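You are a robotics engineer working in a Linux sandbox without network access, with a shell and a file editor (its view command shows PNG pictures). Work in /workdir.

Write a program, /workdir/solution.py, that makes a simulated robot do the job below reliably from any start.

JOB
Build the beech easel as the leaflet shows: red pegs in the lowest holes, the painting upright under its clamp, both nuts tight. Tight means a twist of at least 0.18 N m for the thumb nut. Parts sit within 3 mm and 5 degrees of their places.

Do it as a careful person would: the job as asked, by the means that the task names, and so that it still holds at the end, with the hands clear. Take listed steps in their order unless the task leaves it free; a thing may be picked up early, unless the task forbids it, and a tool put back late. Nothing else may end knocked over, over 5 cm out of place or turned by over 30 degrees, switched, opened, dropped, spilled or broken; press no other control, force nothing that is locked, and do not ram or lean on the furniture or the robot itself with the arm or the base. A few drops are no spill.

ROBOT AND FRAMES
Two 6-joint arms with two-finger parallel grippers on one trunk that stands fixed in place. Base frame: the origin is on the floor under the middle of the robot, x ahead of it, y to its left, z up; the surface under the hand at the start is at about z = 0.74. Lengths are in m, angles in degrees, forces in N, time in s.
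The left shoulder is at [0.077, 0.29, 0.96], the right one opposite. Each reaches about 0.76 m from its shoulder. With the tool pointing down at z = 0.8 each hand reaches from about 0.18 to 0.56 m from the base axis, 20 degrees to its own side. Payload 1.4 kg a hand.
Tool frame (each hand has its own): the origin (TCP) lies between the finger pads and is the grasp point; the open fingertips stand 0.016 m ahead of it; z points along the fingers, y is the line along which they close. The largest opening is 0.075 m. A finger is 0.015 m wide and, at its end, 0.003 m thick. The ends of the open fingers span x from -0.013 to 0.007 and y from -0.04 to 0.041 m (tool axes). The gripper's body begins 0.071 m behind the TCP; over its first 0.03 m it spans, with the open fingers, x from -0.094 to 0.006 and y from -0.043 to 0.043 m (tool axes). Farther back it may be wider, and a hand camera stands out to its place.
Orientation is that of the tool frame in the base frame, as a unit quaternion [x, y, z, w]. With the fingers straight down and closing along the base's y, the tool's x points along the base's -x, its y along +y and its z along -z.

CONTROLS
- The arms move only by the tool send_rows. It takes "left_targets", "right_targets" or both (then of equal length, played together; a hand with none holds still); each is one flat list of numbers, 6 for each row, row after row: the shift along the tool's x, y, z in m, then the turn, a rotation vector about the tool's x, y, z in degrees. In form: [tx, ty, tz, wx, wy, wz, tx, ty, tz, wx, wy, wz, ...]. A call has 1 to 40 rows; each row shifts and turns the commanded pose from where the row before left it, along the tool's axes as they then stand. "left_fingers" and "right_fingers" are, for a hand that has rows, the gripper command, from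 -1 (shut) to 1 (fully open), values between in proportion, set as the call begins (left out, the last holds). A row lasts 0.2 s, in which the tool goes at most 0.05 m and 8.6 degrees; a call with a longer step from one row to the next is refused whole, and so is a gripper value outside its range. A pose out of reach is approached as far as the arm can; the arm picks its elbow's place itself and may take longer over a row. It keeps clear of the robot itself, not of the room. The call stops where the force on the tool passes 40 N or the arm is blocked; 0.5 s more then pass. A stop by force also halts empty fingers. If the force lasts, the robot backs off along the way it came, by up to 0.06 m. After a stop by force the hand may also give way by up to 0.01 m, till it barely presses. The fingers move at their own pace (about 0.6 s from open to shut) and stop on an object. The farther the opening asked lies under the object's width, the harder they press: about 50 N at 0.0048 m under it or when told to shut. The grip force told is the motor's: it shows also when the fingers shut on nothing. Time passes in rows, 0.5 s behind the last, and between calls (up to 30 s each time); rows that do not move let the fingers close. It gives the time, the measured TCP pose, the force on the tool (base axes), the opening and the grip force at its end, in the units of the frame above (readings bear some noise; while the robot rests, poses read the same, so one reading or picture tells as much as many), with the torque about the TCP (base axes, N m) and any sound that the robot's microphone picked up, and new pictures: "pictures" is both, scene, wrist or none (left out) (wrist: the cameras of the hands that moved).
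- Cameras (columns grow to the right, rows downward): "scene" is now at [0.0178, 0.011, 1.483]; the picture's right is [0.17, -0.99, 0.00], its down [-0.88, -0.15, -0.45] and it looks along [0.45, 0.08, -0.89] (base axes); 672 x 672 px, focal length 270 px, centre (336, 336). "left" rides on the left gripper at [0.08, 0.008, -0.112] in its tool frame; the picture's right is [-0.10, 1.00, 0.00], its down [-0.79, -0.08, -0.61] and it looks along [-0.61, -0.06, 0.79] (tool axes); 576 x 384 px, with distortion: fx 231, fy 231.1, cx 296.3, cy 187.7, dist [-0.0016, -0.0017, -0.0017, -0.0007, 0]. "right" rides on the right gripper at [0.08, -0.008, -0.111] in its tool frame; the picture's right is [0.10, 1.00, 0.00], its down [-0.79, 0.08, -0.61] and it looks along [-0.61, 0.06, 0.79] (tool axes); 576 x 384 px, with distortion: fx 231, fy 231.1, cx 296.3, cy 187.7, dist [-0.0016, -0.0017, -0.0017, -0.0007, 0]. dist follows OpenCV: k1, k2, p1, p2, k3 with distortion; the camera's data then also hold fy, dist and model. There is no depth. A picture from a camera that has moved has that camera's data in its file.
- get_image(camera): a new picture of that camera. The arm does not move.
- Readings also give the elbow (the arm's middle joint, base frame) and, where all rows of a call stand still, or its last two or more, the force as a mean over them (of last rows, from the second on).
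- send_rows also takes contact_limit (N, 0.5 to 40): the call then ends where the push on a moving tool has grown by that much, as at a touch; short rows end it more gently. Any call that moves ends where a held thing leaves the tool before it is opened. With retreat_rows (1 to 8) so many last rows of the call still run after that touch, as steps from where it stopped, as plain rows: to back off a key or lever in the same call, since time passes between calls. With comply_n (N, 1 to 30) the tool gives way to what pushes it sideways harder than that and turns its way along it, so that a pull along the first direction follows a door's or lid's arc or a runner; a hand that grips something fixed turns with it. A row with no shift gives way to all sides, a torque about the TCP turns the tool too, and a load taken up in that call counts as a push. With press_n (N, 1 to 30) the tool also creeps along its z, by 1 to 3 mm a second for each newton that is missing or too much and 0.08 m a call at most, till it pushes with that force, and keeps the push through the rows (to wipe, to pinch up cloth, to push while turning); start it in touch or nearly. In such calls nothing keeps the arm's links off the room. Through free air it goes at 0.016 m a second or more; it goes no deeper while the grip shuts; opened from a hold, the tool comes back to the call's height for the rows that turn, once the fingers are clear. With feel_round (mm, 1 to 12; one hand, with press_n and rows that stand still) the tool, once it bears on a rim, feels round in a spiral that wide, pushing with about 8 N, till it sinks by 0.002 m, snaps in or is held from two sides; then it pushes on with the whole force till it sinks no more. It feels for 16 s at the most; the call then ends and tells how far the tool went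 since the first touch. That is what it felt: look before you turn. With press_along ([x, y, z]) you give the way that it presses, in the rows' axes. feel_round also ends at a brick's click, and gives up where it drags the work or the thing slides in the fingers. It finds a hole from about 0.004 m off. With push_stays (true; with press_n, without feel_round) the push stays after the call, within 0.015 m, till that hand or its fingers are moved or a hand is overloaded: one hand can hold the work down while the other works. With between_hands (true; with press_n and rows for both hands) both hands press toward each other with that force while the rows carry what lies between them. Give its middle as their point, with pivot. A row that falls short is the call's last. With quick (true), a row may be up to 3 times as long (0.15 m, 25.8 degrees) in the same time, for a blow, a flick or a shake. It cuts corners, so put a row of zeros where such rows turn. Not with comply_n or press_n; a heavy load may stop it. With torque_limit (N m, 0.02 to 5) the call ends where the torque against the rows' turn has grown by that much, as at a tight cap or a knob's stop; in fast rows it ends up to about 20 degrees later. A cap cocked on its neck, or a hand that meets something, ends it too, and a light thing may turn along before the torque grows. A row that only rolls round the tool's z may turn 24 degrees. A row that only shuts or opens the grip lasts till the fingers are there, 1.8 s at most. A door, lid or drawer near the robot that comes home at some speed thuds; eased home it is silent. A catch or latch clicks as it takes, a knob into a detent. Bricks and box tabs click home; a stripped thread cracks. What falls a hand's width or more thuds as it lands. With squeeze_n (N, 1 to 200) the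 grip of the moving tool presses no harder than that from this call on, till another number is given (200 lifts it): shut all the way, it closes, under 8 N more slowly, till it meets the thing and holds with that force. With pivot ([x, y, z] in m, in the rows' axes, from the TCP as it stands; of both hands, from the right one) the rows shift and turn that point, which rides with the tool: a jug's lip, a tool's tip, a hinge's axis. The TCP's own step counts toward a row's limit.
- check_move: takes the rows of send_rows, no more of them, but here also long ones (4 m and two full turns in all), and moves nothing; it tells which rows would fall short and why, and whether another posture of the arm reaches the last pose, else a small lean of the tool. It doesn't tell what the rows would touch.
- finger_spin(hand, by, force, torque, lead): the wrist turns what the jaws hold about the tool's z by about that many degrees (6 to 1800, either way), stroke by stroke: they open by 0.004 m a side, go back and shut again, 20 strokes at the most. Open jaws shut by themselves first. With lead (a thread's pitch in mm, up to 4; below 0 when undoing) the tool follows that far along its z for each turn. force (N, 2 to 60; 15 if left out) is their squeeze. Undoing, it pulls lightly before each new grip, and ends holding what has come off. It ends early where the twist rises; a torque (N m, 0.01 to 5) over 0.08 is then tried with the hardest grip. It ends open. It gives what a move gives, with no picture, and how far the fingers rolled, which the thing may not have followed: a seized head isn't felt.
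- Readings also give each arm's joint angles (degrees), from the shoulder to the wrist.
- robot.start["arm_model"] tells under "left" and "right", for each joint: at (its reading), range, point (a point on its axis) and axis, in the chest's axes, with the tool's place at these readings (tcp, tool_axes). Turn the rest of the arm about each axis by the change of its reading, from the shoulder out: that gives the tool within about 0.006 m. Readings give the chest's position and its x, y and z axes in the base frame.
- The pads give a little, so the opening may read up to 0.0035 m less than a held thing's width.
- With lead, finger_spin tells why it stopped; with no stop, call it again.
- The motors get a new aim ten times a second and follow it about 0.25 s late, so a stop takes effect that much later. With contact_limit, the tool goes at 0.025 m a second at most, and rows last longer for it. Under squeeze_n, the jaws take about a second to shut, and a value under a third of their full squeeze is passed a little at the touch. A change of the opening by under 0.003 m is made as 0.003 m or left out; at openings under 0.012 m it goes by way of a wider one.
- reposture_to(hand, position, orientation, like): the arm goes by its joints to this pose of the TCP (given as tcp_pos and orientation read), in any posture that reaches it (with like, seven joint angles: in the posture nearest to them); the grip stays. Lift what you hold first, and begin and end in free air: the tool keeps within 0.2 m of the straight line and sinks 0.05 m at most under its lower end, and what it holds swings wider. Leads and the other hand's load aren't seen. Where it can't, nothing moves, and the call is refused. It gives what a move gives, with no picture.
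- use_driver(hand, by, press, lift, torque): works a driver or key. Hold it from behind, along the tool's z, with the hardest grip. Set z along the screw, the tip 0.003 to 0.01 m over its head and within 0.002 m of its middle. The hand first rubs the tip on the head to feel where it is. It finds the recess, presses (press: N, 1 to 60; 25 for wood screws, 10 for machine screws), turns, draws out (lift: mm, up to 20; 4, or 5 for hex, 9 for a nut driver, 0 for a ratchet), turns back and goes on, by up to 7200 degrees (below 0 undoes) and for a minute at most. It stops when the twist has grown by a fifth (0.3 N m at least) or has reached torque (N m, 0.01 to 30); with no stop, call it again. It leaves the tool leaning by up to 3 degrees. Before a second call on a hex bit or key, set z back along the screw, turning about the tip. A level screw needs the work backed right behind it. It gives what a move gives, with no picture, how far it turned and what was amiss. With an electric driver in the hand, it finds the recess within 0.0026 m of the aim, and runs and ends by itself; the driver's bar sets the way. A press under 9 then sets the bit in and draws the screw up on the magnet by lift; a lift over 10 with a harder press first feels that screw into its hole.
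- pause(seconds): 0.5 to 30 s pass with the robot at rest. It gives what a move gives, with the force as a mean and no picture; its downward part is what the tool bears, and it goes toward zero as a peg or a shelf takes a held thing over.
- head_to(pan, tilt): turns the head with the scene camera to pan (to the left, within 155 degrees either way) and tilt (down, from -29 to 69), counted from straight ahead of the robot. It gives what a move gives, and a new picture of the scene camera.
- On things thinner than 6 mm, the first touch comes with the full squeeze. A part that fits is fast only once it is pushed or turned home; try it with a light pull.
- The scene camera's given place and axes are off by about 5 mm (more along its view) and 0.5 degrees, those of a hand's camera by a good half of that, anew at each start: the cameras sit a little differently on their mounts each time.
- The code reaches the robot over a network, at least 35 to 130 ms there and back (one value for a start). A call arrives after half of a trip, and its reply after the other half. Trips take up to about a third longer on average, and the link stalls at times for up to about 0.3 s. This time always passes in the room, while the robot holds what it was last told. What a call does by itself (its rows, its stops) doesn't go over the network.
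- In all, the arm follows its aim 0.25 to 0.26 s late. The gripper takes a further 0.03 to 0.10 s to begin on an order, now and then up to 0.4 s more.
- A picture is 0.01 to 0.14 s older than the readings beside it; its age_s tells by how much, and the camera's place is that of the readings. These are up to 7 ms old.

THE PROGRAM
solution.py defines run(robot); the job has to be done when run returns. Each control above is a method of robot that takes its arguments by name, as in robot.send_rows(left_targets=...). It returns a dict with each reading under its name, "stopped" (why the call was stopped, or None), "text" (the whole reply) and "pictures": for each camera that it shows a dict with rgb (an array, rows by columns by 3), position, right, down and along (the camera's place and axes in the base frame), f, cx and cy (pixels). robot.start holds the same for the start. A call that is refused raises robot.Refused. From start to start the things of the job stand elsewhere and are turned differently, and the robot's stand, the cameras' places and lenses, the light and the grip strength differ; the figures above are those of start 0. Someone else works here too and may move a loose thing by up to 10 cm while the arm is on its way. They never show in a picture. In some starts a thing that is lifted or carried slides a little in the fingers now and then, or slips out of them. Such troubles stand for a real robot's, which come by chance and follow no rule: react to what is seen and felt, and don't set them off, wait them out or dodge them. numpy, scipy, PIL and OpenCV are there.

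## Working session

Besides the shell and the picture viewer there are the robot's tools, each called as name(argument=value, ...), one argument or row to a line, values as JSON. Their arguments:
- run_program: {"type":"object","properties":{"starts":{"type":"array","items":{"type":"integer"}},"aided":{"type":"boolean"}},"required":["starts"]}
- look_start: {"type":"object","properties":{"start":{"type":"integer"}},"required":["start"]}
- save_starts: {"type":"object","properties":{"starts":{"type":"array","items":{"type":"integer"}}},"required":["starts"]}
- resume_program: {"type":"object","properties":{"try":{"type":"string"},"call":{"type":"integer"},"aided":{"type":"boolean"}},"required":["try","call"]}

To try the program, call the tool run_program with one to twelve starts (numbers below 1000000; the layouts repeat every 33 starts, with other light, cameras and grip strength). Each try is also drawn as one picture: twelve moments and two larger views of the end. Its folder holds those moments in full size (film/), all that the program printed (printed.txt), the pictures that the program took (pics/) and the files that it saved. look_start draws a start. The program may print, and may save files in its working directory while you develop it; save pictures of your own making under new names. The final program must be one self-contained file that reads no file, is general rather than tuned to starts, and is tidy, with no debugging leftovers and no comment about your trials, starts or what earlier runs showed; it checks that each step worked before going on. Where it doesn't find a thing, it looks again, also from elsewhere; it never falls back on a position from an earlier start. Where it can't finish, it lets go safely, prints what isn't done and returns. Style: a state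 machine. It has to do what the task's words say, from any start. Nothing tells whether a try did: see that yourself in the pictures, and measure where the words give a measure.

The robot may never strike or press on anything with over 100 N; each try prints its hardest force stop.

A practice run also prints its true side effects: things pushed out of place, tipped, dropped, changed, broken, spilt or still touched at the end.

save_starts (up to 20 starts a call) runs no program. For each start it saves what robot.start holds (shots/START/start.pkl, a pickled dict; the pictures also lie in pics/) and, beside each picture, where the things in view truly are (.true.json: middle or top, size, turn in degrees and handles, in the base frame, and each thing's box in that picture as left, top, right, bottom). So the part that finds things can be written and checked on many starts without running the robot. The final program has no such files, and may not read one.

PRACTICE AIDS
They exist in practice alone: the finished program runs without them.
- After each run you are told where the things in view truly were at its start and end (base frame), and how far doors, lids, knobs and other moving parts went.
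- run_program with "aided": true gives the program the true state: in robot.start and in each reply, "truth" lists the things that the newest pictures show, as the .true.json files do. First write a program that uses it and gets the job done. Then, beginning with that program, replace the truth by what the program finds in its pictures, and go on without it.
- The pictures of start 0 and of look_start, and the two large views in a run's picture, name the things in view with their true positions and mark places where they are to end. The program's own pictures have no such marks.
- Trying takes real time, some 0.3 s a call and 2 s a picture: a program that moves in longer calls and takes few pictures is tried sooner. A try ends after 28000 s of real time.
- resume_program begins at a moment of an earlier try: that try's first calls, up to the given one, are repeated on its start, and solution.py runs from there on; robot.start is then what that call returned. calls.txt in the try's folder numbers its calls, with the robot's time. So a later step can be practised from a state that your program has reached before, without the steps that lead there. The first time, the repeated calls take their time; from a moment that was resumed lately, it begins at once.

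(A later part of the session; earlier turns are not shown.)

```bash
cd /workdir/dev; cat space.py grasps.py routes.py
```

```text
# ---------------------------------------------------------------- room to move
# The robot and what it carries are balls (x, y, z, radius); obstacles are boxes.

FAR = 0.05
ROBOT_BOXES = [(-80, 165, -410, 410, 820, 890), (-50, 50, -50, 50, 890, 1600)]


def steps(a, b, stride):
    return np.linspace(a, b, max(2, math.ceil(abs(b - a) / stride) + 1))


def finger_balls():
    balls = []
    for z in np.r_[16, 11, 6, 0:-67:-7.3]:
        back, outside = [np.interp(-z, -FINGER_Z, side) for side in (FINGER_BACK, FINGER_OUTSIDE)]
        radius = float(np.clip(-z / 15, 0, 2))
        balls += [(x, y, z, radius) for x in steps(back, FINGER_FRONT, 9) for y in (0, outside)]
        balls += [(x, outside / 2, z, radius) for x in (back, FINGER_FRONT) if outside > 10]
    return np.array(balls) * MM


def palm_balls(hand):
    balls = [(x, y, -74, 13) for x in steps(-83, -5, 12) for y in steps(-32, 32, 12)]
    balls += [(-80, 0, -94, 20), (86, 8 * SIDE[hand], -119, 20)] + [(-44, 0, z, 33) for z in (-100, -122, -144, -166)]
    return np.array(balls + [(x, 8 * SIDE[hand], -125, 8) for x in steps(-15, 70, 9)]) * MM


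FINGER_BALLS = finger_balls()
PALM_BALLS = {hand: palm_balls(hand) for hand in HANDS}
LINK_BALLS = {0: np.array([(0, 0, z, 0.042) for z in steps(0.1, 0.22, 0.04)] + [(0, 0, 0.264, 0.06)]),
              1: np.array([(-0.06, 0, z, 0.04) for z in steps(0.02, 0.245, 0.035)]),
              2: np.array([(-0.06, 0, 0.074, 0.042), (-0.05, 0, 0.03, 0.036)])}


def hand_balls(hand, opening):
    finger = FINGER_BALLS + [0, opening / 2, 0, 0]
    return np.vstack([finger, finger * [1, -1, 1, 1], PALM_BALLS[hand]])


def part_balls(kind, stride=0.009):
    """Points along the edges of a part's bulk."""
    points = []
    for box in kind.bulk:
        for k in range(3):
            points += list(itertools.product(*[steps(*box[i], stride) if i == k else box[i] for i in range(3)]))
    return np.pad(np.array(points), ((0, 0), (0, 1)))


def carried(T, balls):
    centres = apply(T, balls[:, :3])
    return np.concatenate([centres, np.broadcast_to(balls[:, 3:], centres.shape[:-1] + (1,))], -1)


def arm_balls(frames):
    return np.concatenate([carried(frames[k], balls) for k, balls in LINK_BALLS.items()], -2)


def whole_arm(hand, q):
    frames = link_frames(hand, q)
    return np.vstack([carried(frames[-1], hand_balls(hand, FULL_OPENING)[::5]), arm_balls(frames)])


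class Obstacles:
    """Boxes, each with its owner."""

    def __init__(self):
        self.boxes = []

    def add(self, T, bulk, owner=None, round=False):
        for box in bulk:
            centre, half = T @ at(box.mean(1)), (box[:, 1] - box[:, 0]) / 2
            reach = np.abs(centre[:3, :3]) @ half + FAR
            self.boxes.append((inv(centre), half, round, centre[:3, 3] - reach, centre[:3, 3] + reach, owner))
        return self

    def add_part(self, kind, T, owner=None):
        return self.add(T, kind.bulk, owner, kind.round)

    def distances(self, balls):
        """For a stack of sets of balls, the distance of each set from each box, up to FAR."""
        result = np.full((len(balls), len(self.boxes)), FAR)
        columns = np.ascontiguousarray(np.moveaxis(balls, -1, 0), np.float32)
        low, high = (columns[:3] - columns[3]).min(2).T, (columns[:3] + columns[3]).max(2).T
        for k, (into, half, round, box_low, box_high, _) in enumerate(self.boxes):
            near = np.nonzero(((low < box_high) & (high > box_low)).all(1))[0]
            if len(near):
                some = columns[:, near].reshape(4, -1)
                p = np.abs(np.float32(into[:3, :3]) @ some[:3] + np.float32(into[:3, 3:]))
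                if round:
                    p[0], p[1] = np.hypot(p[0], p[1]), 0
                p -= np.float32(half[:, None])
                inside = np.minimum(np.maximum(np.maximum(p[0], p[1]), p[2]), 0)
                outside = np.sqrt(np.square(np.maximum(p, 0)).sum(0))
                result[near, k] = np.minimum((inside + outside - some[3]).reshape(len(near), -1).min(1), FAR)
        return result

    def clearance(self, balls):
        return self.distances(balls).min(1, initial=FAR)

    def touched(self, balls, margin):
        near = self.distances(balls).min(0) < margin
        return list(dict.fromkeys(box[-1] for box, hit in zip(self.boxes, near) if hit))


ROBOT = Obstacles().add(SAME, np.array(ROBOT_BOXES).reshape(-1, 3, 2) * MM + np.array([-0.008, 0.008]))


def over_table(balls, table_z=TABLE_Z):
    return (balls[..., 2] - balls[..., 3]).min(-1) - table_z


class Space:
    """How much room one arm has, with a given grip and load, among obstacles and beside the other arm."""

    def __init__(self, hand, opening, obstacles, load=None, other=None):
        self.hand, self.obstacles, self.other = hand, obstacles, other
        self.balls = hand_balls(hand, opening)
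        if load is not None:
            self.balls = np.vstack([self.balls, load])

    def bodies(self, q):
        frames = link_frames(self.hand, q)
        return carried(frames[-1], self.balls), arm_balls(frames)

    def clearance(self, q, table_weight=1.0):
        if len(q) > 200:
            return np.concatenate([self.clearance(q[i:i + 200], table_weight) for i in range(0, len(q), 200)])
        hand, arm = self.bodies(q)
        room = [over_table(hand) * table_weight] + [o.clearance(balls) for o in (self.obstacles, ROBOT) for balls in (hand, arm)]
        coarse = np.concatenate([hand[:, ::4], hand[:, 2 * len(FINGER_BALLS):][:, :len(PALM_BALLS[self.hand])], arm], 1)
        room.append(self.apart(coarse[:, :-arm.shape[1]], np.array([[*SHOULDER[self.hand], 0.09]])))
        if self.other is not None:
            room.append(self.apart(coarse, self.other) - 0.015)
        return np.min(room, 0)

    @staticmethod
    def apart(balls, others):
        square = (np.square(balls[..., :3]).sum(-1)[..., None] + np.square(others[:, :3]).sum(-1)
                  - 2 * balls[..., :3] @ others[:, :3].T)
        return (np.sqrt(np.maximum(square, 0)) - balls[..., 3:] - others[:, 3]).min((1, 2))

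    def path(self, start, goal, offset):
        """Joint waypoints from start to goal that keep well clear, or None."""
        ends = np.array([start, goal])
        room_at_ends = np.minimum(self.clearance(ends), 0.03) - 0.002
        weight = np.array([1.3, 1.3, 1.0, 0.7, 0.6, 0.4])
        low, high = np.maximum(ends.min(0) - 45, LIMITS[:, 0] + offset + [0, 0, 8, 3, 14, 3]), \
            np.minimum(ends.max(0) + 45, LIMITS[:, 1] + offset - [0, 0, 3, 3, 14, 3])
        random = np.random.default_rng(0)

        def free_share(a, b, wanted):
            share = np.linspace(0, 1, int(norm((b - a) * weight) / 2.0) + 2)[1:]
            q = a + (b - a) * share[:, None]
            needed = (room_at_ends + 0.0012 * np.maximum(norm((q[:, None] - ends) * weight) - 3, 0)).min(1)
            blocked = np.nonzero(self.clearance(q) < np.minimum(needed, wanted))[0]
            return 1.0 if not len(blocked) else 0.0 if blocked[0] < 2 else share[blocked[0] - 2]

        def extend(tree, target, wanted):
            nearest = min(tree, key=lambda way: norm((way[-1] - target) * weight))
            share = free_share(nearest[-1], target, wanted)
            if share > 0:
                tree.append(nearest + [nearest[-1] + (target - nearest[-1]) * share])
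            return share

        def shorten(way, wanted):
            for _ in range(30 if len(way) > 2 else 0):
                i, j = sorted(random.integers(0, len(way) - 1, 2))
                a, b = [way[k] + (way[k + 1] - way[k]) * random.uniform() for k in (i, j)]
                if i < j and free_share(a, b, wanted) == 1:
                    way = way[:i + 1] + [a, b] + way[j + 1:]
            kept = [0]
            while kept[-1] < len(way) - 1:
                kept.append(next((j for j in range(len(way) - 1, kept[-1] + 1, -1)
                                  if free_share(way[kept[-1]], way[j], wanted) == 1), kept[-1] + 1))
            return [way[k] for k in kept]

        for wanted, tries in ((0.028, 150), (0.014, 400)):
            trees = [[start]], [[goal]]
            if free_share(start, goal, wanted) == 1:
                return [start, goal]
            for n in range(tries):
                one, two = trees[n % 2], trees[1 - n % 2]
                target = random.uniform(low, high)
                if n % 4 < 2:
                    target = np.clip(one[random.integers(len(one))][-1] + random.normal(0, 12, 6), low, high)
                if extend(one, target, wanted) > 0 and extend(two, one[-1][-1], wanted) == 1:
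                    return shorten(trees[0][-1] + trees[1][-1][-2::-1], wanted)
        return None


# ---------------------------------------------------------------- grasps

@dataclass
class Grasps:
    """Tool poses in a part's frame, with the width gripped, the fingers' overlap and a cost."""
    poses: np.ndarray
    width: np.ndarray
    overlap: np.ndarray
    cost: np.ndarray

    def __getitem__(self, which):
        return Grasps(self.poses[which], self.width[which], self.overlap[which], self.cost[which])


@functools.cache
def grasps_of(name, up):
    """The ways to take a part from above when its axis `up` (a tuple) points up."""
    kind, up = KINDS[name], np.array(up, float)
    upward = int(np.abs(up).argmax())
    pitch = np.r_[-55:56:5.0]
    rows = []
    for box, across, flip in itertools.product(np.array(kind.grips, float).reshape(-1, 3, 2) * MM, range(3), (1, -1)):
        width, along = np.ptp(box[across]), 3 - upward - across
        if across == upward or width > 0.06 or (kind.round and (across == 1 or flip < 0)):
            continue
        bottom, top = np.sort(box[upward] * up[upward])
        tip = max(bottom + 0.003, top - 0.023)
        y = np.eye(3)[across] * flip
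        level = at(np.zeros(3), np.c_[np.cross(y, -up), y, -up])
        inset = max(np.ptp(box[along]) / 2 - 0.008, 0)
        for offset in np.linspace(-inset, inset, 2 * int(inset / 0.009 + 0.5) + 1):
            point = box.mean(1) + np.eye(3)[along] * offset
            point[upward] = 0
            height = tip + 0.007 * np.cos(np.radians(pitch)) + 0.006 * np.abs(np.sin(np.radians(pitch)))
            poses = at(point + up * height[:, None]) @ level @ ry(pitch) @ shift(z=-0.009)
            cost = (np.square((point[along] - kind.spot[along]) / 0.045) + np.square(pitch / 35)
                    + 1.5 * (level[:3, 0] @ kind.view < -0.5) + 1.5 * (top - tip < 0.0091 < kind.shape.hi[2] - 0.006))
            overlap = ((kind.bulk * up[:, None]).max() - tip) / np.cos(np.radians(pitch))
            rows.append((poses, np.full(len(pitch), width), overlap, cost))
    if not rows:
        return None
    grasps = Grasps(*[np.concatenate(column) for column in zip(*rows)])
    lying = resting(kind, tuple(up))
    room, _ = hand_room('left', lying @ grasps.poses, grasps.width, Obstacles().add_part(kind, lying))
    return grasps[np.isfinite(room_cost(room))]


def hand_room(hand, poses, width, obstacles, table_z=TABLE_Z, slack=(0.014, 0.009)):
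    """The room that the opened hand has at some poses, and by how much it is best opened there."""
    room = np.zeros((len(slack), len(poses)))
    for w, (k, extra) in itertools.product(np.unique(width), enumerate(slack)):
        balls = hand_balls(hand, min(w + extra, FULL_OPENING))
        for some in np.array_split(np.nonzero(width == w)[0], len(poses) // 200 + 1):
            if len(some):
                placed = carried(poses[some], balls)
                room[k, some] = np.minimum(obstacles.clearance(placed), over_table(placed, table_z) * 2)
    return room.max(0), np.array(slack)[room.argmax(0)]


def room_cost(room):
    return np.where(room > 0.0028, np.square(np.maximum(0.007 - room, 0) / 0.003), np.inf)


def reach_cost(hand, poses, offset):
    """Poses (..., n, 4, 4) that an arm is to pass through: what it costs that they are near its limits."""
    q = ik(hand, poses)
    margin = joint_margin(q - offset).min(-1)
    smooth = np.nan_to_num(np.abs(np.diff(q, axis=-2)).max((-1, -2), initial=0), nan=99) < 50
    stretch = np.square(np.maximum(62 - q[..., 2].min(-1), 0) / 18)
    return np.where((margin > 3) & smooth, np.square(np.maximum(12 - margin, 0) / 7) + stretch, np.inf)


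def seats_before(kind, seat):
    """The parts that may be on the easel when this one goes on, with their seats."""
    kinds = list(KINDS.values())
    return [(other, T) for other in kinds[:kinds.index(kind) + 1] for k, T in enumerate(other.seats)
            if other is not kind or k != seat]


@dataclass
class Fittings:
    """Ways to put a part in its seat: grasp, spin, the tool's poses on the way (easel's frame), cost, opening."""
    grasp: np.ndarray
    spin: np.ndarray
    poses: np.ndarray
    cost: np.ndarray
    slack: np.ndarray


@functools.cache
def fittings_of(name, up, seat, hand):
    kind, grasps = KINDS[name], grasps_of(name, up)
    spin, grasp = [a.ravel() for a in np.indices((len(kind.spins), len(grasps.cost)))]
    seated = kind.seats[seat] @ kind.spins[spin] @ grasps.poses[grasp]
    obstacles, with_part = Obstacles(), Obstacles().add_part(kind, kind.seats[seat])
    for other, T in seats_before(kind, seat):
        obstacles.add_part(other, T)
    with_part.boxes += obstacles.boxes
    room, slack = hand_room(hand, seated, grasps.width[grasp], with_part, 0.0)
    keep = np.isfinite(room_cost(room)) & ((seated[:, 2, 2] < -0.93) | (name != 'nut'))
    spin, grasp, seated, room, slack = spin[keep], grasp[keep], seated[keep], room[keep], slack[keep]
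    way = [at(-kind.way_in * back) @ seated for back in steps(0, kind.entry + HOVER, 0.015)]
    out = seated @ shift(z=-grasps.overlap[grasp] - 0.006)
    for poses in way[1:] + [out]:
        room = np.minimum(room, hand_room(hand, poses, grasps.width[grasp], obstacles, 0.0, (0.012,))[0] + 0.001)
    cost = room_cost(room) + grasps.cost[grasp]
    keep = np.isfinite(cost)
    poses = np.stack([way[-1], way[len(way) // 2], seated, out], 1)
    return Fittings(grasp[keep], spin[keep], poses[keep], cost[keep], slack[keep])



# ---------------------------------------------------------------- ways into the seats
# A tight joint is entered tilted: one corner is dipped in beside its place, slid to the wall, sunk and righted.
# Offsets from the seat are in mm and tilts are rotation vectors, both in the easel's axes.

X, Y, NIL = np.array([1.0, 0, 0]), np.array([0, 1.0, 0]), np.zeros(3)


@dataclass
class Step:
    """Where a corner is to go. Along `wall` it meets a wall on the way, which may yield with the whole easel."""
    offset: np.ndarray
    tilt: np.ndarray = (0, 0, 0)
    wall: np.ndarray = (0, 0, 0)
    tries: int = 2
    squeeze: float = None


@dataclass
class Stage:
    """Steps of a corner, the first touching nothing, that are to take the part's mouths below a height."""
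    corner: np.ndarray
    steps: list
    below: float


def hook(way, rim, width, toward, tilt, depth, offset=NIL, lean=NIL):
    """The steps that hook an edge of some width into its hole."""
    dip, tilt = 0.5 * (width - 3) * math.tan(math.radians(tilt)), lean + np.cross(toward * tilt, way)
    return [Step(offset - 3.5 * toward - way * (rim + 3), tilt),
            Step(offset - 3.5 * toward - way * (rim - dip), tilt, tries=3),
            Step(offset + 4 * toward - way * (rim - dip), tilt, toward, 3),
            Step(offset + 3.5 * toward - way * (rim - depth), lean + 0.8 * (tilt - lean), toward)]


def foot_route(side, seat):
    pitch, yaw = -10 * X, UP * (1 if seat == 0 else -1)
    across = hook(-UP, 28, 24, side * X, 12, 8, 5 * Y, pitch) + [Step((0, 5, 17), pitch, tries=1)]
    along = [Step((0, 4, 16.4), pitch, tries=3), Step((0, -4, 16.4), pitch + yaw, -Y, 3),
             Step((0, -3.5, 9.5), 0.8 * pitch + 1.5 * yaw, -Y), Step((0, 0, 6), 1.5 * yaw, tries=1)]
    return [Stage(np.array([12 * side, 38.7, 0]), across, 23.5), Stage(np.array([0, 38.7, 0]), along, 10.5)]


def rail_route(side):
    def step(x, z, roll, **options):
        return Step((side * x, -6, z), -side * roll * Y, **options)

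    corner = np.array([-43.4 * side, 0, 0])
    near = [step(-4, 33, 12), step(-4, 27.1, 12, tries=3), step(3, 27.1, 12, tries=3), step(5, 18, 8)]
    far = [step(0, 17, 8), step(-5, 17, 7), step(-5, 16, 1, tries=1, squeeze=10), step(7, 15, 0, tries=3),
           step(6, 13, -4, tries=1), step(0, 14, -4, tries=1)]
    back = hook(-UP, 12.2, 16, Y, 15, 6.5) + [Step((0, 1, 3), tries=1)]
    return [Stage(corner, near, 38), Stage(corner, far, 20), Stage(np.array([0, 8, 12.3]), back, 8)]


def upright_route(x, y):
    tilt = np.cross(12 * x * X + 9 * y * Y, -UP)
    steps = [Step((-2.7 * x, -3 * y, 24), tilt), Step((-2.7 * x, -3 * y, 19.7), tilt, tries=3),
             Step((3 * x, -1.5 * y, 19.7), tilt, x * X), Step((1.2 * x, 4.5 * y, 19.5), tilt, y * Y),
             Step((3 * x, 2.5 * y, 16), 0.6 * tilt, x * X + y * Y), Step((1.5 * x, 1.5 * y, 11), 0.15 * tilt, tries=1)]
    return [Stage(np.array([6 * x, 9 * y, -21]), steps, 16.5)]


def peg_route(toward):
    steps = hook(Y, 22, 7.4, toward, 18, 4) + [Step(1.5 * toward - 14 * Y, np.cross(3 * toward, Y), tries=1)]
    return [Stage(22 * Y + 3.7 * toward, steps, 18)]


def straight_route(kind, aside):
    way, rim = kind.way_in, kind.entry / MM
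    depth = min(rim + 1, 14)
    return [Stage(kind.mouths[0] * (len(kind.mouths) == 1) / MM,
                  [Step(aside - way * (rim + 3), tries=4), Step(aside - way * (rim - depth), tries=1)], rim - depth / 2)]


@functools.cache
def routes_of(name, seat):
    """The routes into a seat, each a list of stages."""
    signs = list(itertools.product((1, -1), repeat=2))
    if name == 'foot':
        return [foot_route(side, seat) for side in (1, -1)]
    if name == 'dipper rail':
        return [rail_route(side) for side in (1, -1)]
    if name == 'upright':
        return [upright_route(*sign) for sign in signs]
    if name == 'peg':
        return [peg_route(toward) for toward in (UP, X, -X, -UP)]
    return [straight_route(KINDS[name], 1.2 * (x * X + y * Y)) for x, y in [(0, 0)] + signs]
```

```bash
cd /workdir/dev; cat planner.py arms.py
```

```text
# ---------------------------------------------------------------- what to move next, and how

@dataclass
class Move:
    """One part taken by one hand and put in a seat (target in the easel's frame) or on the table."""
    part: Part
    hand: str
    grasp: Grasps
    slack: tuple
    target: np.ndarray
    seat: int = None
    origin: np.ndarray = None
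    tried: list = field(default_factory=list)


def parked(hand):
    side = SIDE[hand]
    return ik(hand, at(SHOULDER[hand] * [1, 1, 0]) @ rz(70 * side) @ shift(0.24, 0, 1.0) @ DOWN)


def lookouts(hand):
    """Joint angles from which a hand's camera sees a good piece of the table."""
    poses = [at(SHOULDER[hand] * [1, 1, 0]) @ rz(azimuth * SIDE[hand]) @ shift(radius, 0, 0.92) @ ry(pitch) @ DOWN
             for radius, pitch in ((0.27, 8), (0.42, -5)) for azimuth in (-45, -15, 15, 40)]
    return ik(hand, np.array(poses))


def best_few(cost, count, within=3.0):
    """Some of the cheap options, the cheapest first."""
    order = np.argsort(cost)[:(cost < cost.min(initial=1e6) + within).sum()]
    return order[np.unique((np.linspace(0, 1, count) ** 2 * (len(order) - 1)).astype(int))] if len(order) else order


class Planner:
    FOOTPRINT = np.array([[[-100, 100], [-14, 14], [0, 60]], [[-85, 85], [-123, 30], [0, 60]],
                          [[-26, 26], [-169, -123], [0, 60]]]) * MM
    ELBOW_ROOM = 0.03
    LIFT = 0.035

    def __init__(self, world):
        self.world, self.site, self.failed = world, None, []

    def easel(self):
        return self.site if self.world.sill.seat is None else self.world.sill.pose()

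    def offset(self, hand):
        return self.world.tools[hand].offset()

    def obstacles(self, without=()):
        obstacles = Obstacles()
        obstacles.boxes += self.world.furniture.boxes
        for part in self.world.parts:
            if part.found and part not in without and not isinstance(part.parent, Tool):
                obstacles.add_part(part.kind, part.pose(), part)
        return obstacles

    def room(self, hand, poses, width, obstacles):
        """The cost of the room that arm and hand have along some ways (n, k, 4, 4), and the best opening."""
        q = ik(hand, poses)
        other = whole_arm(OTHER[hand], parked(OTHER[hand]))
        room, slacks = np.full((2, len(poses)), -1.0), np.array([0.016, 0.009])
        for w, k in itertools.product(np.unique(width), range(2)):
            which = (width == w) & (room[0] < 0.007)
            if which.any():
                space = Space(hand, min(w + slacks[k], FULL_OPENING), obstacles, other=other)
                room[k, which] = space.clearance(q[which].reshape(-1, 6), 2.0).reshape(which.sum(), -1).min(1)
        return room_cost(room.max(0)), slacks[room.argmax(0)]

    def ways(self, T, grasps):
        """The tool's poses on the way to a part on the table, at it, and lifted."""
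        grip = T @ grasps.poses
        return np.stack([grip @ shift(z=-grasps.overlap - 0.012), grip, shift(z=self.LIFT) @ grip], -3)

    def picks(self, part, hand, obstacles):
        """For each grasp of a loose part: its cost, the opening, and the part's pose as it is taken."""
        kind, T = part.kind, part.pose()
        grasps = grasps_of(kind.name, upward_axis(T))
        poses = T @ (kind.spins if kind.round else SAME[None])
        ways = self.ways(poses[:, None], grasps)
        cost, slack = reach_cost(hand, ways, self.offset(hand)), np.zeros(ways.shape[:2])
        which = np.isfinite(cost)
        if which.any():
            room, slack[which] = self.room(hand, ways[which][:, :2], grasps.width[np.nonzero(which)[1]], obstacles)
            cost[which] += room
        for failed_hand, tool in self.failed:
            distance, angle = gap(ways[:, :, 1], tool)
            cost += 2.0 * ((failed_hand == hand) & (distance < 0.015) & (angle < 12))
        spin, every = cost.argmin(0), np.arange(len(grasps.cost))
        return cost[spin, every], slack[spin, every], poses[spin]

    def fits(self, kind, up, seat, hand, obstacles):
        """The fittings that an arm can do where the easel is, with their costs."""
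        fittings = fittings_of(kind.name, up, seat, hand)
        ways = self.easel() @ fittings.poses
        cost = fittings.cost + reach_cost(hand, ways, self.offset(hand))
        which = np.argsort(cost)[:min(np.isfinite(cost).sum(), 300)]
        room = np.full(len(cost), np.inf)
        if len(which):
            room[which] = self.room(hand, ways[which], grasps_of(kind.name, up).width[fittings.grasp[which]], obstacles)[0]
        return fittings, cost + room

    def choose_site(self):
        """Where the easel is best built: every seat within reach, few loose parts in the way."""
        x, y, yaw = [a.ravel() for a in np.meshgrid(np.arange(0.25, 0.53, 0.015), np.arange(-0.42, 0.43, 0.02),
                                                    np.arange(0, 360, 10.0))]
        sites = shift(x, y, TABLE_Z) @ rz(yaw) @ shift(y=-POSTS_Y * MM)
        outline = apply(sites, np.vstack([corners(box.ravel()) for box in self.FOOTPRINT]))
        sites = sites[self.world.table_room(outline).min(1) > 0.02]
        cost = np.min([[norm(apply(sites, seat[:3, 3])[:, :2] - SHOULDER[hand][:2]) for seat in KINDS['nut'].seats]
                       for hand in HANDS], 0).max(0)
        cost = np.square(np.maximum(cost - 0.3, 0) / 0.02)
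        for name in ('ledge', 'peg', 'painting', 'upright', 'clamp', 'cup', 'head rail', 'dipper rail', 'foot'):
            kind = KINDS[name]
            keep = np.argsort(cost)[:min(np.isfinite(cost).sum(), 2500)]
            sites, cost = sites[keep], cost[keep]
            for seat in range(len(kind.seats)):
                by_hand = []
                for hand in HANDS:
                    fittings = fittings_of(name, upward_axis(kind.rest), seat, hand)
                    some = best_few(fittings.cost, 30, 4.0)
                    by_hand.append((reach_cost(hand, sites[:, None, None] @ fittings.poses[some], self.offset(hand))
                                    + fittings.cost[some]).min(1, initial=np.inf))
                cost = cost + np.min(by_hand, 0)
        area = Obstacles().add(SAME, self.FOOTPRINT)
        for part in self.world.parts[1:]:
            balls = carried(inv(sites) @ part.pose(), part_balls(part.kind, 0.03))
            cost = cost + 0.7 * (area.clearance(balls) < self.ELBOW_ROOM)
        for k in np.argsort(cost)[:min(np.isfinite(cost).sum(), 150)]:
            self.site = sites[k]
            if all(self.within_reach(KINDS[name]) for name in ('peg', 'ledge', 'upright', 'painting', 'cup', 'dipper rail', 'foot')):
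                return True
        return False

    def within_reach(self, kind):
        for seat in range(len(kind.seats)):
            obstacles = Obstacles()
            obstacles.boxes += self.world.furniture.boxes
            for other, T in seats_before(kind, seat):
                obstacles.add_part(other, self.site @ T)
            if not any((self.fits(kind, upward_axis(kind.rest), seat, hand, obstacles)[1] < 12).any() for hand in HANDS):
                return False
        return True

    def intruders(self):
        """Loose parts that lie where the easel is to stand."""
        area = Obstacles().add(self.easel(), self.FOOTPRINT)
        return [part for part in self.world.parts[1:] if part.loose()
                and area.clearance(carried(part.pose()[None], part_balls(part.kind)))[0] < self.ELBOW_ROOM - 0.01]

    def free_places(self, part):
        """Poses on the table where a part could be laid, and how crowded each is."""
        kind, up = part.kind, upward_axis(part.pose())
        x, y, yaw = [a.ravel() for a in np.meshgrid(np.arange(0.22, 0.6, 0.025), np.arange(-0.58, 0.59, 0.025),
                                                    np.arange(0, 360, 20.0) if not kind.round else [0])]
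        places = shift(x, y) @ rz(yaw) @ resting(kind, up)
        places = places[self.world.table_room(apply(places, corners(np.c_[kind.shape.lo, kind.shape.hi].ravel()))).min(1) > 0.015]
        balls = carried(places, part_balls(kind, 0.025))
        site = Obstacles().add(self.easel(), self.FOOTPRINT).clearance(balls)
        room = np.minimum(self.obstacles([part]).clearance(balls), site - self.ELBOW_ROOM + 0.012)
        keep = room > 0.016
        return places[keep], np.square(np.maximum(0.038 - room[keep], 0) / 0.016)

    def next_move(self, kind):
        """The next move toward filling a seat of this kind, or None."""
        for part in self.intruders():
            move = self.aside(part)
            if move:
                return move
        parts = [part for part in self.world.parts if part.kind is kind and part.loose()]
        moves = [self.direct(part) for part in parts]
        if any(moves):
            return min((m for m in moves if m), key=lambda m: m[0])[1]
        return next(filter(None, map(self.aside, parts)), None)

    def open_seats(self, kind):
        taken = [part.seat for part in self.world.parts if part.kind is kind]
        return [seat for seat in range(len(kind.seats)) if seat not in taken]

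    def direct(self, part):
        """The cheapest way of a part straight into a seat, as (cost, move), or None."""
        kind, up, best = part.kind, upward_axis(part.pose()), None
        grasps = grasps_of(kind.name, up)
        for hand in HANDS:
            pick, slack, poses = self.picks(part, hand, self.obstacles())
            for seat in self.open_seats(kind) if np.isfinite(pick).any() else ():
                fittings, cost = self.fits(kind, up, seat, hand, self.obstacles([part]))
                total = cost + pick[fittings.grasp]
                if total.min(initial=np.inf) < (best[0] if best else fittings.cost.min(initial=0) + 9):
                    k = total.argmin()
                    g = fittings.grasp[k]
                    grasp = grasps[g]
                    spin = inv(part.pose()) @ poses[g]
                    grasp.poses = spin @ grasp.poses
                    target = kind.seats[seat] @ kind.spins[fittings.spin[k]] @ inv(spin)
                    best = total[k], Move(part, hand, grasp, (slack[g], fittings.slack[k]), target, seat)
        return best

    def onward(self, part, places):
        """For places on the table: the cost of taking the part from there to a seat, by reach alone."""
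        kind, up = part.kind, upward_axis(part.pose())
        grasps, options = grasps_of(kind.name, up), []
        for hand, seat in itertools.product(HANDS, self.open_seats(kind)[:1]):
            fittings, cost = self.fits(kind, up, seat, hand, Obstacles())
            by_grasp = np.full(len(grasps.cost), np.inf)
            np.minimum.at(by_grasp, fittings.grasp, cost)
            some = best_few(by_grasp, 12)
            spins = kind.spins[::3] if kind.round else SAME[None]
            ways = self.ways((places[:, None] @ spins)[:, :, None], grasps[some]).reshape(len(places), -1, 3, 4, 4)
            cost = reach_cost(hand, ways, self.offset(hand)) + np.tile(by_grasp[some], len(spins))
            options.append((hand, ways, np.tile(grasps.width[some], len(spins)), cost))
        return options

    def aside(self, part):
        """A move to a free place on the table, if possible one from which the part can be built in."""
        kind, T = part.kind, part.pose()
        grasps, (places, crowding) = grasps_of(kind.name, upward_axis(T)), self.free_places(part)
        obstacles, others, lay = self.obstacles(), self.obstacles([part]), []
        for hand in HANDS:
            pick, slack, poses = self.picks(part, hand, obstacles)
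            some = best_few(pick + grasps.cost, 14)
            if len(some) and len(places):
                chosen = grasps[some]
                spins = inv(T) @ poses[some]
                chosen.poses = spins @ chosen.poses
                cost = reach_cost(hand, self.ways(places[:, None], chosen), self.offset(hand)) + pick[some] + chosen.cost
                lay.append((hand, chosen, slack[some], cost))
        if not lay:
            return None
        there = np.min([cost.min(1) for *_, cost in lay], 0) + crowding + 2 * norm(places[:, :3, 3] - T[:3, 3])
        keep = np.nonzero(np.isfinite(there))[0]
        if not len(keep):
            return None
        onward = self.onward(part, places[keep])
        middle = 20 + 30 * norm(places[keep][:, :2, 3] - [0.38, self.easel()[1, 3] / 2])
        further = np.min([cost.min(1, initial=np.inf) for *_, cost in onward] + [middle], 0)
        best = None
        for n, i in enumerate(np.argsort(there[keep] + further)[:400]):
            if best and (n > 40 or best[0] < there[keep[i]] + further[i] + 0.3):
                break
            then = middle[i]
            for hand, ways, width, cost in onward:
                which = np.isfinite(cost[i])
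                if which.any():
                    then = min(then, (cost[i, which] + self.room(hand, ways[i, which], width[which], others)[0]).min())
            for hand, chosen, slack, cost in lay:
                which = np.nonzero(np.isfinite(cost[keep[i]]))[0]
                if len(which):
                    room, release = self.room(hand, self.ways(places[keep[i]], chosen[which]), chosen.width[which], others)
                    total = cost[keep[i], which] + room + then + there[keep[i]] - min(c[keep[i]].min() for *_, c in lay)
                    k = total.argmin()
                    if total[k] < (best[0] if best else np.inf):
                        best = total[k], Move(part, hand, chosen[which[k]], (slack[which[k]], release[k]), places[keep[i]])


# ---------------------------------------------------------------- moving the arms
# Moves are planned in true joint angles. The aim that is sent leads each joint by what its friction holds it back.

class Trouble(Exception):
    """A step did not go as it should."""


def eased(count):
    share = np.arange(1, count + 1) / count
    return share - 0.8 * np.sin(2 * math.pi * share) / (2 * math.pi)


def within(axes, shift_mm, turn_degrees):
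    """A tolerance along and about the axes of a pose."""
    return np.kron(np.eye(2), axes[:3, :3].T) / spread(shift_mm, turn_degrees)[:, None]


class Arms:
    ROW = np.array([0.046, 8.0])
    SAG = np.array([0.0, -0.13, -0.17, 0.0, 0.0, 0.0])
    SCATTER = np.array([0.11, 0.28, 0.24, 0.11, 0.08, 0.08])
    LEAST_STEP = np.array([0.18, 0.5, 0.4, 0.13, 0.11, 0.11])
    STIFFNESS = np.array([50.0, 60.0, 80.0, 20.0, 10.0, 10.0])

    def __init__(self, robot, world):
        self.robot, self.world = robot, world
        self.aim = {hand: world.tools[hand].readings for hand in HANDS}
        self.learned = {hand: np.zeros((2, 6)) for hand in HANDS}

    def call(self, control, **arguments):
        try:
            reply = getattr(self.robot, control)(**arguments)
        except self.robot.Refused as refusal:
            raise Trouble(f'{control} was refused: {refusal}') from refusal
        self.world.read(reply)
        return reply

    def readings(self, hand):
        return self.world.tools[hand].readings

    def send(self, hand, aims, opening=None, pictures='none', **options):
        """Plays aims (in the readings' angles) as rows and gives the last reply."""
        poses = [fk(hand, self.aim[hand])]
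        for aim in np.clip(aims, LIMITS[:, 0] + 0.7, LIMITS[:, 1] - 0.7):
            for count in itertools.count(1):
                P = fk(hand, np.linspace(self.aim[hand], aim, count + 1))
                if (np.transpose(gap(P[:-1], P[1:])) <= self.ROW).all():
                    break
            poses += list(P[1:])
            self.aim[hand] = aim
        rows = twist(np.array(poses[:-1]), np.array(poses[1:])) * np.repeat([1, math.degrees(1)], 3)
        if opening is not None:
            options[hand + '_fingers'] = float(np.clip(2 * opening / FULL_OPENING - 1, -1, 1))
        for first in range(0, len(rows), 40):
            options[hand + '_targets'] = np.round(rows[first:first + 40], 9).ravel().tolist()
            reply = self.call('send_rows', pictures=pictures if first + 40 >= len(rows) else 'none', **options)
            if reply['stopped'] or 'out of reach' in reply['text']:
                self.aim[hand] = self.readings(hand)
                if 'contact_limit' not in options and 'torque_limit' not in options:
                    raise Trouble(f'the {hand} arm stopped: {reply["stopped"] or "out of reach"}')
                break
        return reply

    @staticmethod
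    def friction(q):
        return np.array([0.5, 1.15 + 0.96 * math.sin(math.radians(q[1])), 1.05, 1.22, 1.14, 0.82])

    def follow(self, hand, way, rest=2, learn=True, **options):
        """Goes through true joint angles, one set a row, and rests there."""
        way = np.asarray(way) - self.world.tools[hand].offset()
        if not np.isfinite(way).all():
            raise Trouble(f'the {hand} arm cannot reach there')
        start, learned, joints = self.readings(hand), self.learned[hand], np.arange(6)
        learned *= math.exp(-norm(way[-1] - start) / 80)
        place, sense, aims = start, np.zeros(6, int), []
        for q in way:
            moves = np.abs(q - place) > 0.1
            sense, place = np.where(moves, np.sign(q - place).astype(int), sense), np.where(moves, q, place)
            aims.append(place + self.SAG + sense * (self.friction(q) + learned[sense.clip(0), joints]))
        reply = self.send(hand, aims + [aims[-1]] * rest + [place + self.SAG] * (rest > 0), **options)
        if learn and rest and not reply['stopped']:
            short = sense * (place - self.readings(hand))
            learned[sense.clip(0), joints] += np.where(np.abs(self.readings(hand) - start) > 0.15, 0.6, 0.4) * short
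            np.clip(learned, -0.5 * self.friction(place), 0.8 * self.friction(place), out=learned)
        return reply

    def levers(self, hand, point):
        """What one degree of each joint does at a point that rides with the tool, as twists (6x6)."""
        J = joint_twists(hand, self.world.tools[hand].angles())
        J[:3] += np.cross(J[3:].T, point).T
        return J * math.radians(1)

    def nudge(self, hand, pose, tolerance, point):
        """The small move of a few joints that best brings the tool to a pose, or None if there is no gain.

        The tolerance is a matrix that turns an error (a twist about the point, in the base's axes) into a cost.
        """
        tool = self.world.tools[hand]
        J = tolerance @ self.levers(hand, point)
        wanted = tolerance @ twist(SAME, inv(at(point)) @ pose @ inv(tool.pose()) @ at(point))
        options = [(wanted @ wanted - 1.0, None)]
        for count in range(1, 7):
            for joints in map(list, itertools.combinations(range(6), count)):
                change = np.zeros(6)
                change[joints] = np.linalg.lstsq(J[:, joints], wanted, rcond=None)[0]
                change = np.sign(change) * np.maximum(np.abs(change), self.LEAST_STEP)
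                cost = np.square(J @ change - wanted).sum() + np.square(J * self.SCATTER)[:, joints].sum()
                options.append((cost, change))
        return min(options, key=lambda option: option[0])[1]

    def settle(self, hand, pose, tolerance, point=None, tries=4, **options):
        """Nudges the tool toward a pose until it is near enough, or so many times."""
        tool = self.world.tools[hand]
        for _ in range(tries):
            if gap(tool.pose(), pose)[1] > 3.5:
                self.glide(hand, pose, stride=0.003, swing=1.2, learn=False, **options)
                continue
            change = self.nudge(hand, pose, tolerance, pose[:3, 3] if point is None else point)
            if change is None:
                break
            count = math.ceil(np.abs(change).max() / 0.8)
            self.follow(hand, tool.angles() + np.outer(steps(0, count, 1)[1:] / count, change), rest=3, **options)

    def glide(self, hand, *poses, stride=0.02, swing=6.0, **options):
        """Goes straight through true tool poses."""
        ends = (self.world.tools[hand].pose(),) + poses
        return self.follow(hand, ik(hand, np.vstack([line(A, B, stride, swing) for A, B in zip(ends, ends[1:])])), **options)

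    def lean(self, hand, pose, point, force, **options):
        """Goes straight to a pose and on by as much as it takes to push with a force at a point."""
        tool = self.world.tools[hand]
        beyond = self.levers(hand, point)[:3].T @ force / self.STIFFNESS * math.degrees(1) ** 2
        way = ik(hand, line(tool.pose(), pose, min(max(gap(tool.pose(), pose)[0] / 4, 0.001), 0.005), 1.0))
        return self.follow(hand, way + beyond * eased(len(way))[:, None], learn=False, **options)

    def travel(self, hand, space, goal, **options):
        """Goes round the obstacles to true joint angles."""
        tool = self.world.tools[hand]
        path = space.path(tool.angles(), goal, tool.offset()) if np.isfinite(goal).all() else None
        if path is None:
            raise Trouble(f'no free way for the {hand} arm')
        way = []
        for a, b in zip(path, path[1:]):
            P = fk(hand, np.linspace(a, b, 11))
            length = np.sum(gap(P[:-1], P[1:]), axis=1) / self.ROW
            way += list(a + (b - a) * eased(int(1.8 * length.max()) + 2)[:, None])
        return self.follow(hand, way, **options)

    def grip(self, hand, opening, **options):
        return self.send(hand, [self.aim[hand]] * 2, opening, **options)

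    def rebase(self, hand):
        """Makes the aim exactly known again after a stop or a press."""
        aim = self.readings(hand) + self.SAG
        T = fk(hand, aim)
        self.call('reposture_to', hand=hand, position=T[:3, 3].tolist(),
                  orientation=Rotation.from_matrix(T[:3, :3]).as_quat().tolist(), like=np.insert(aim, 2, 0).tolist())
        self.aim[hand] = aim
```

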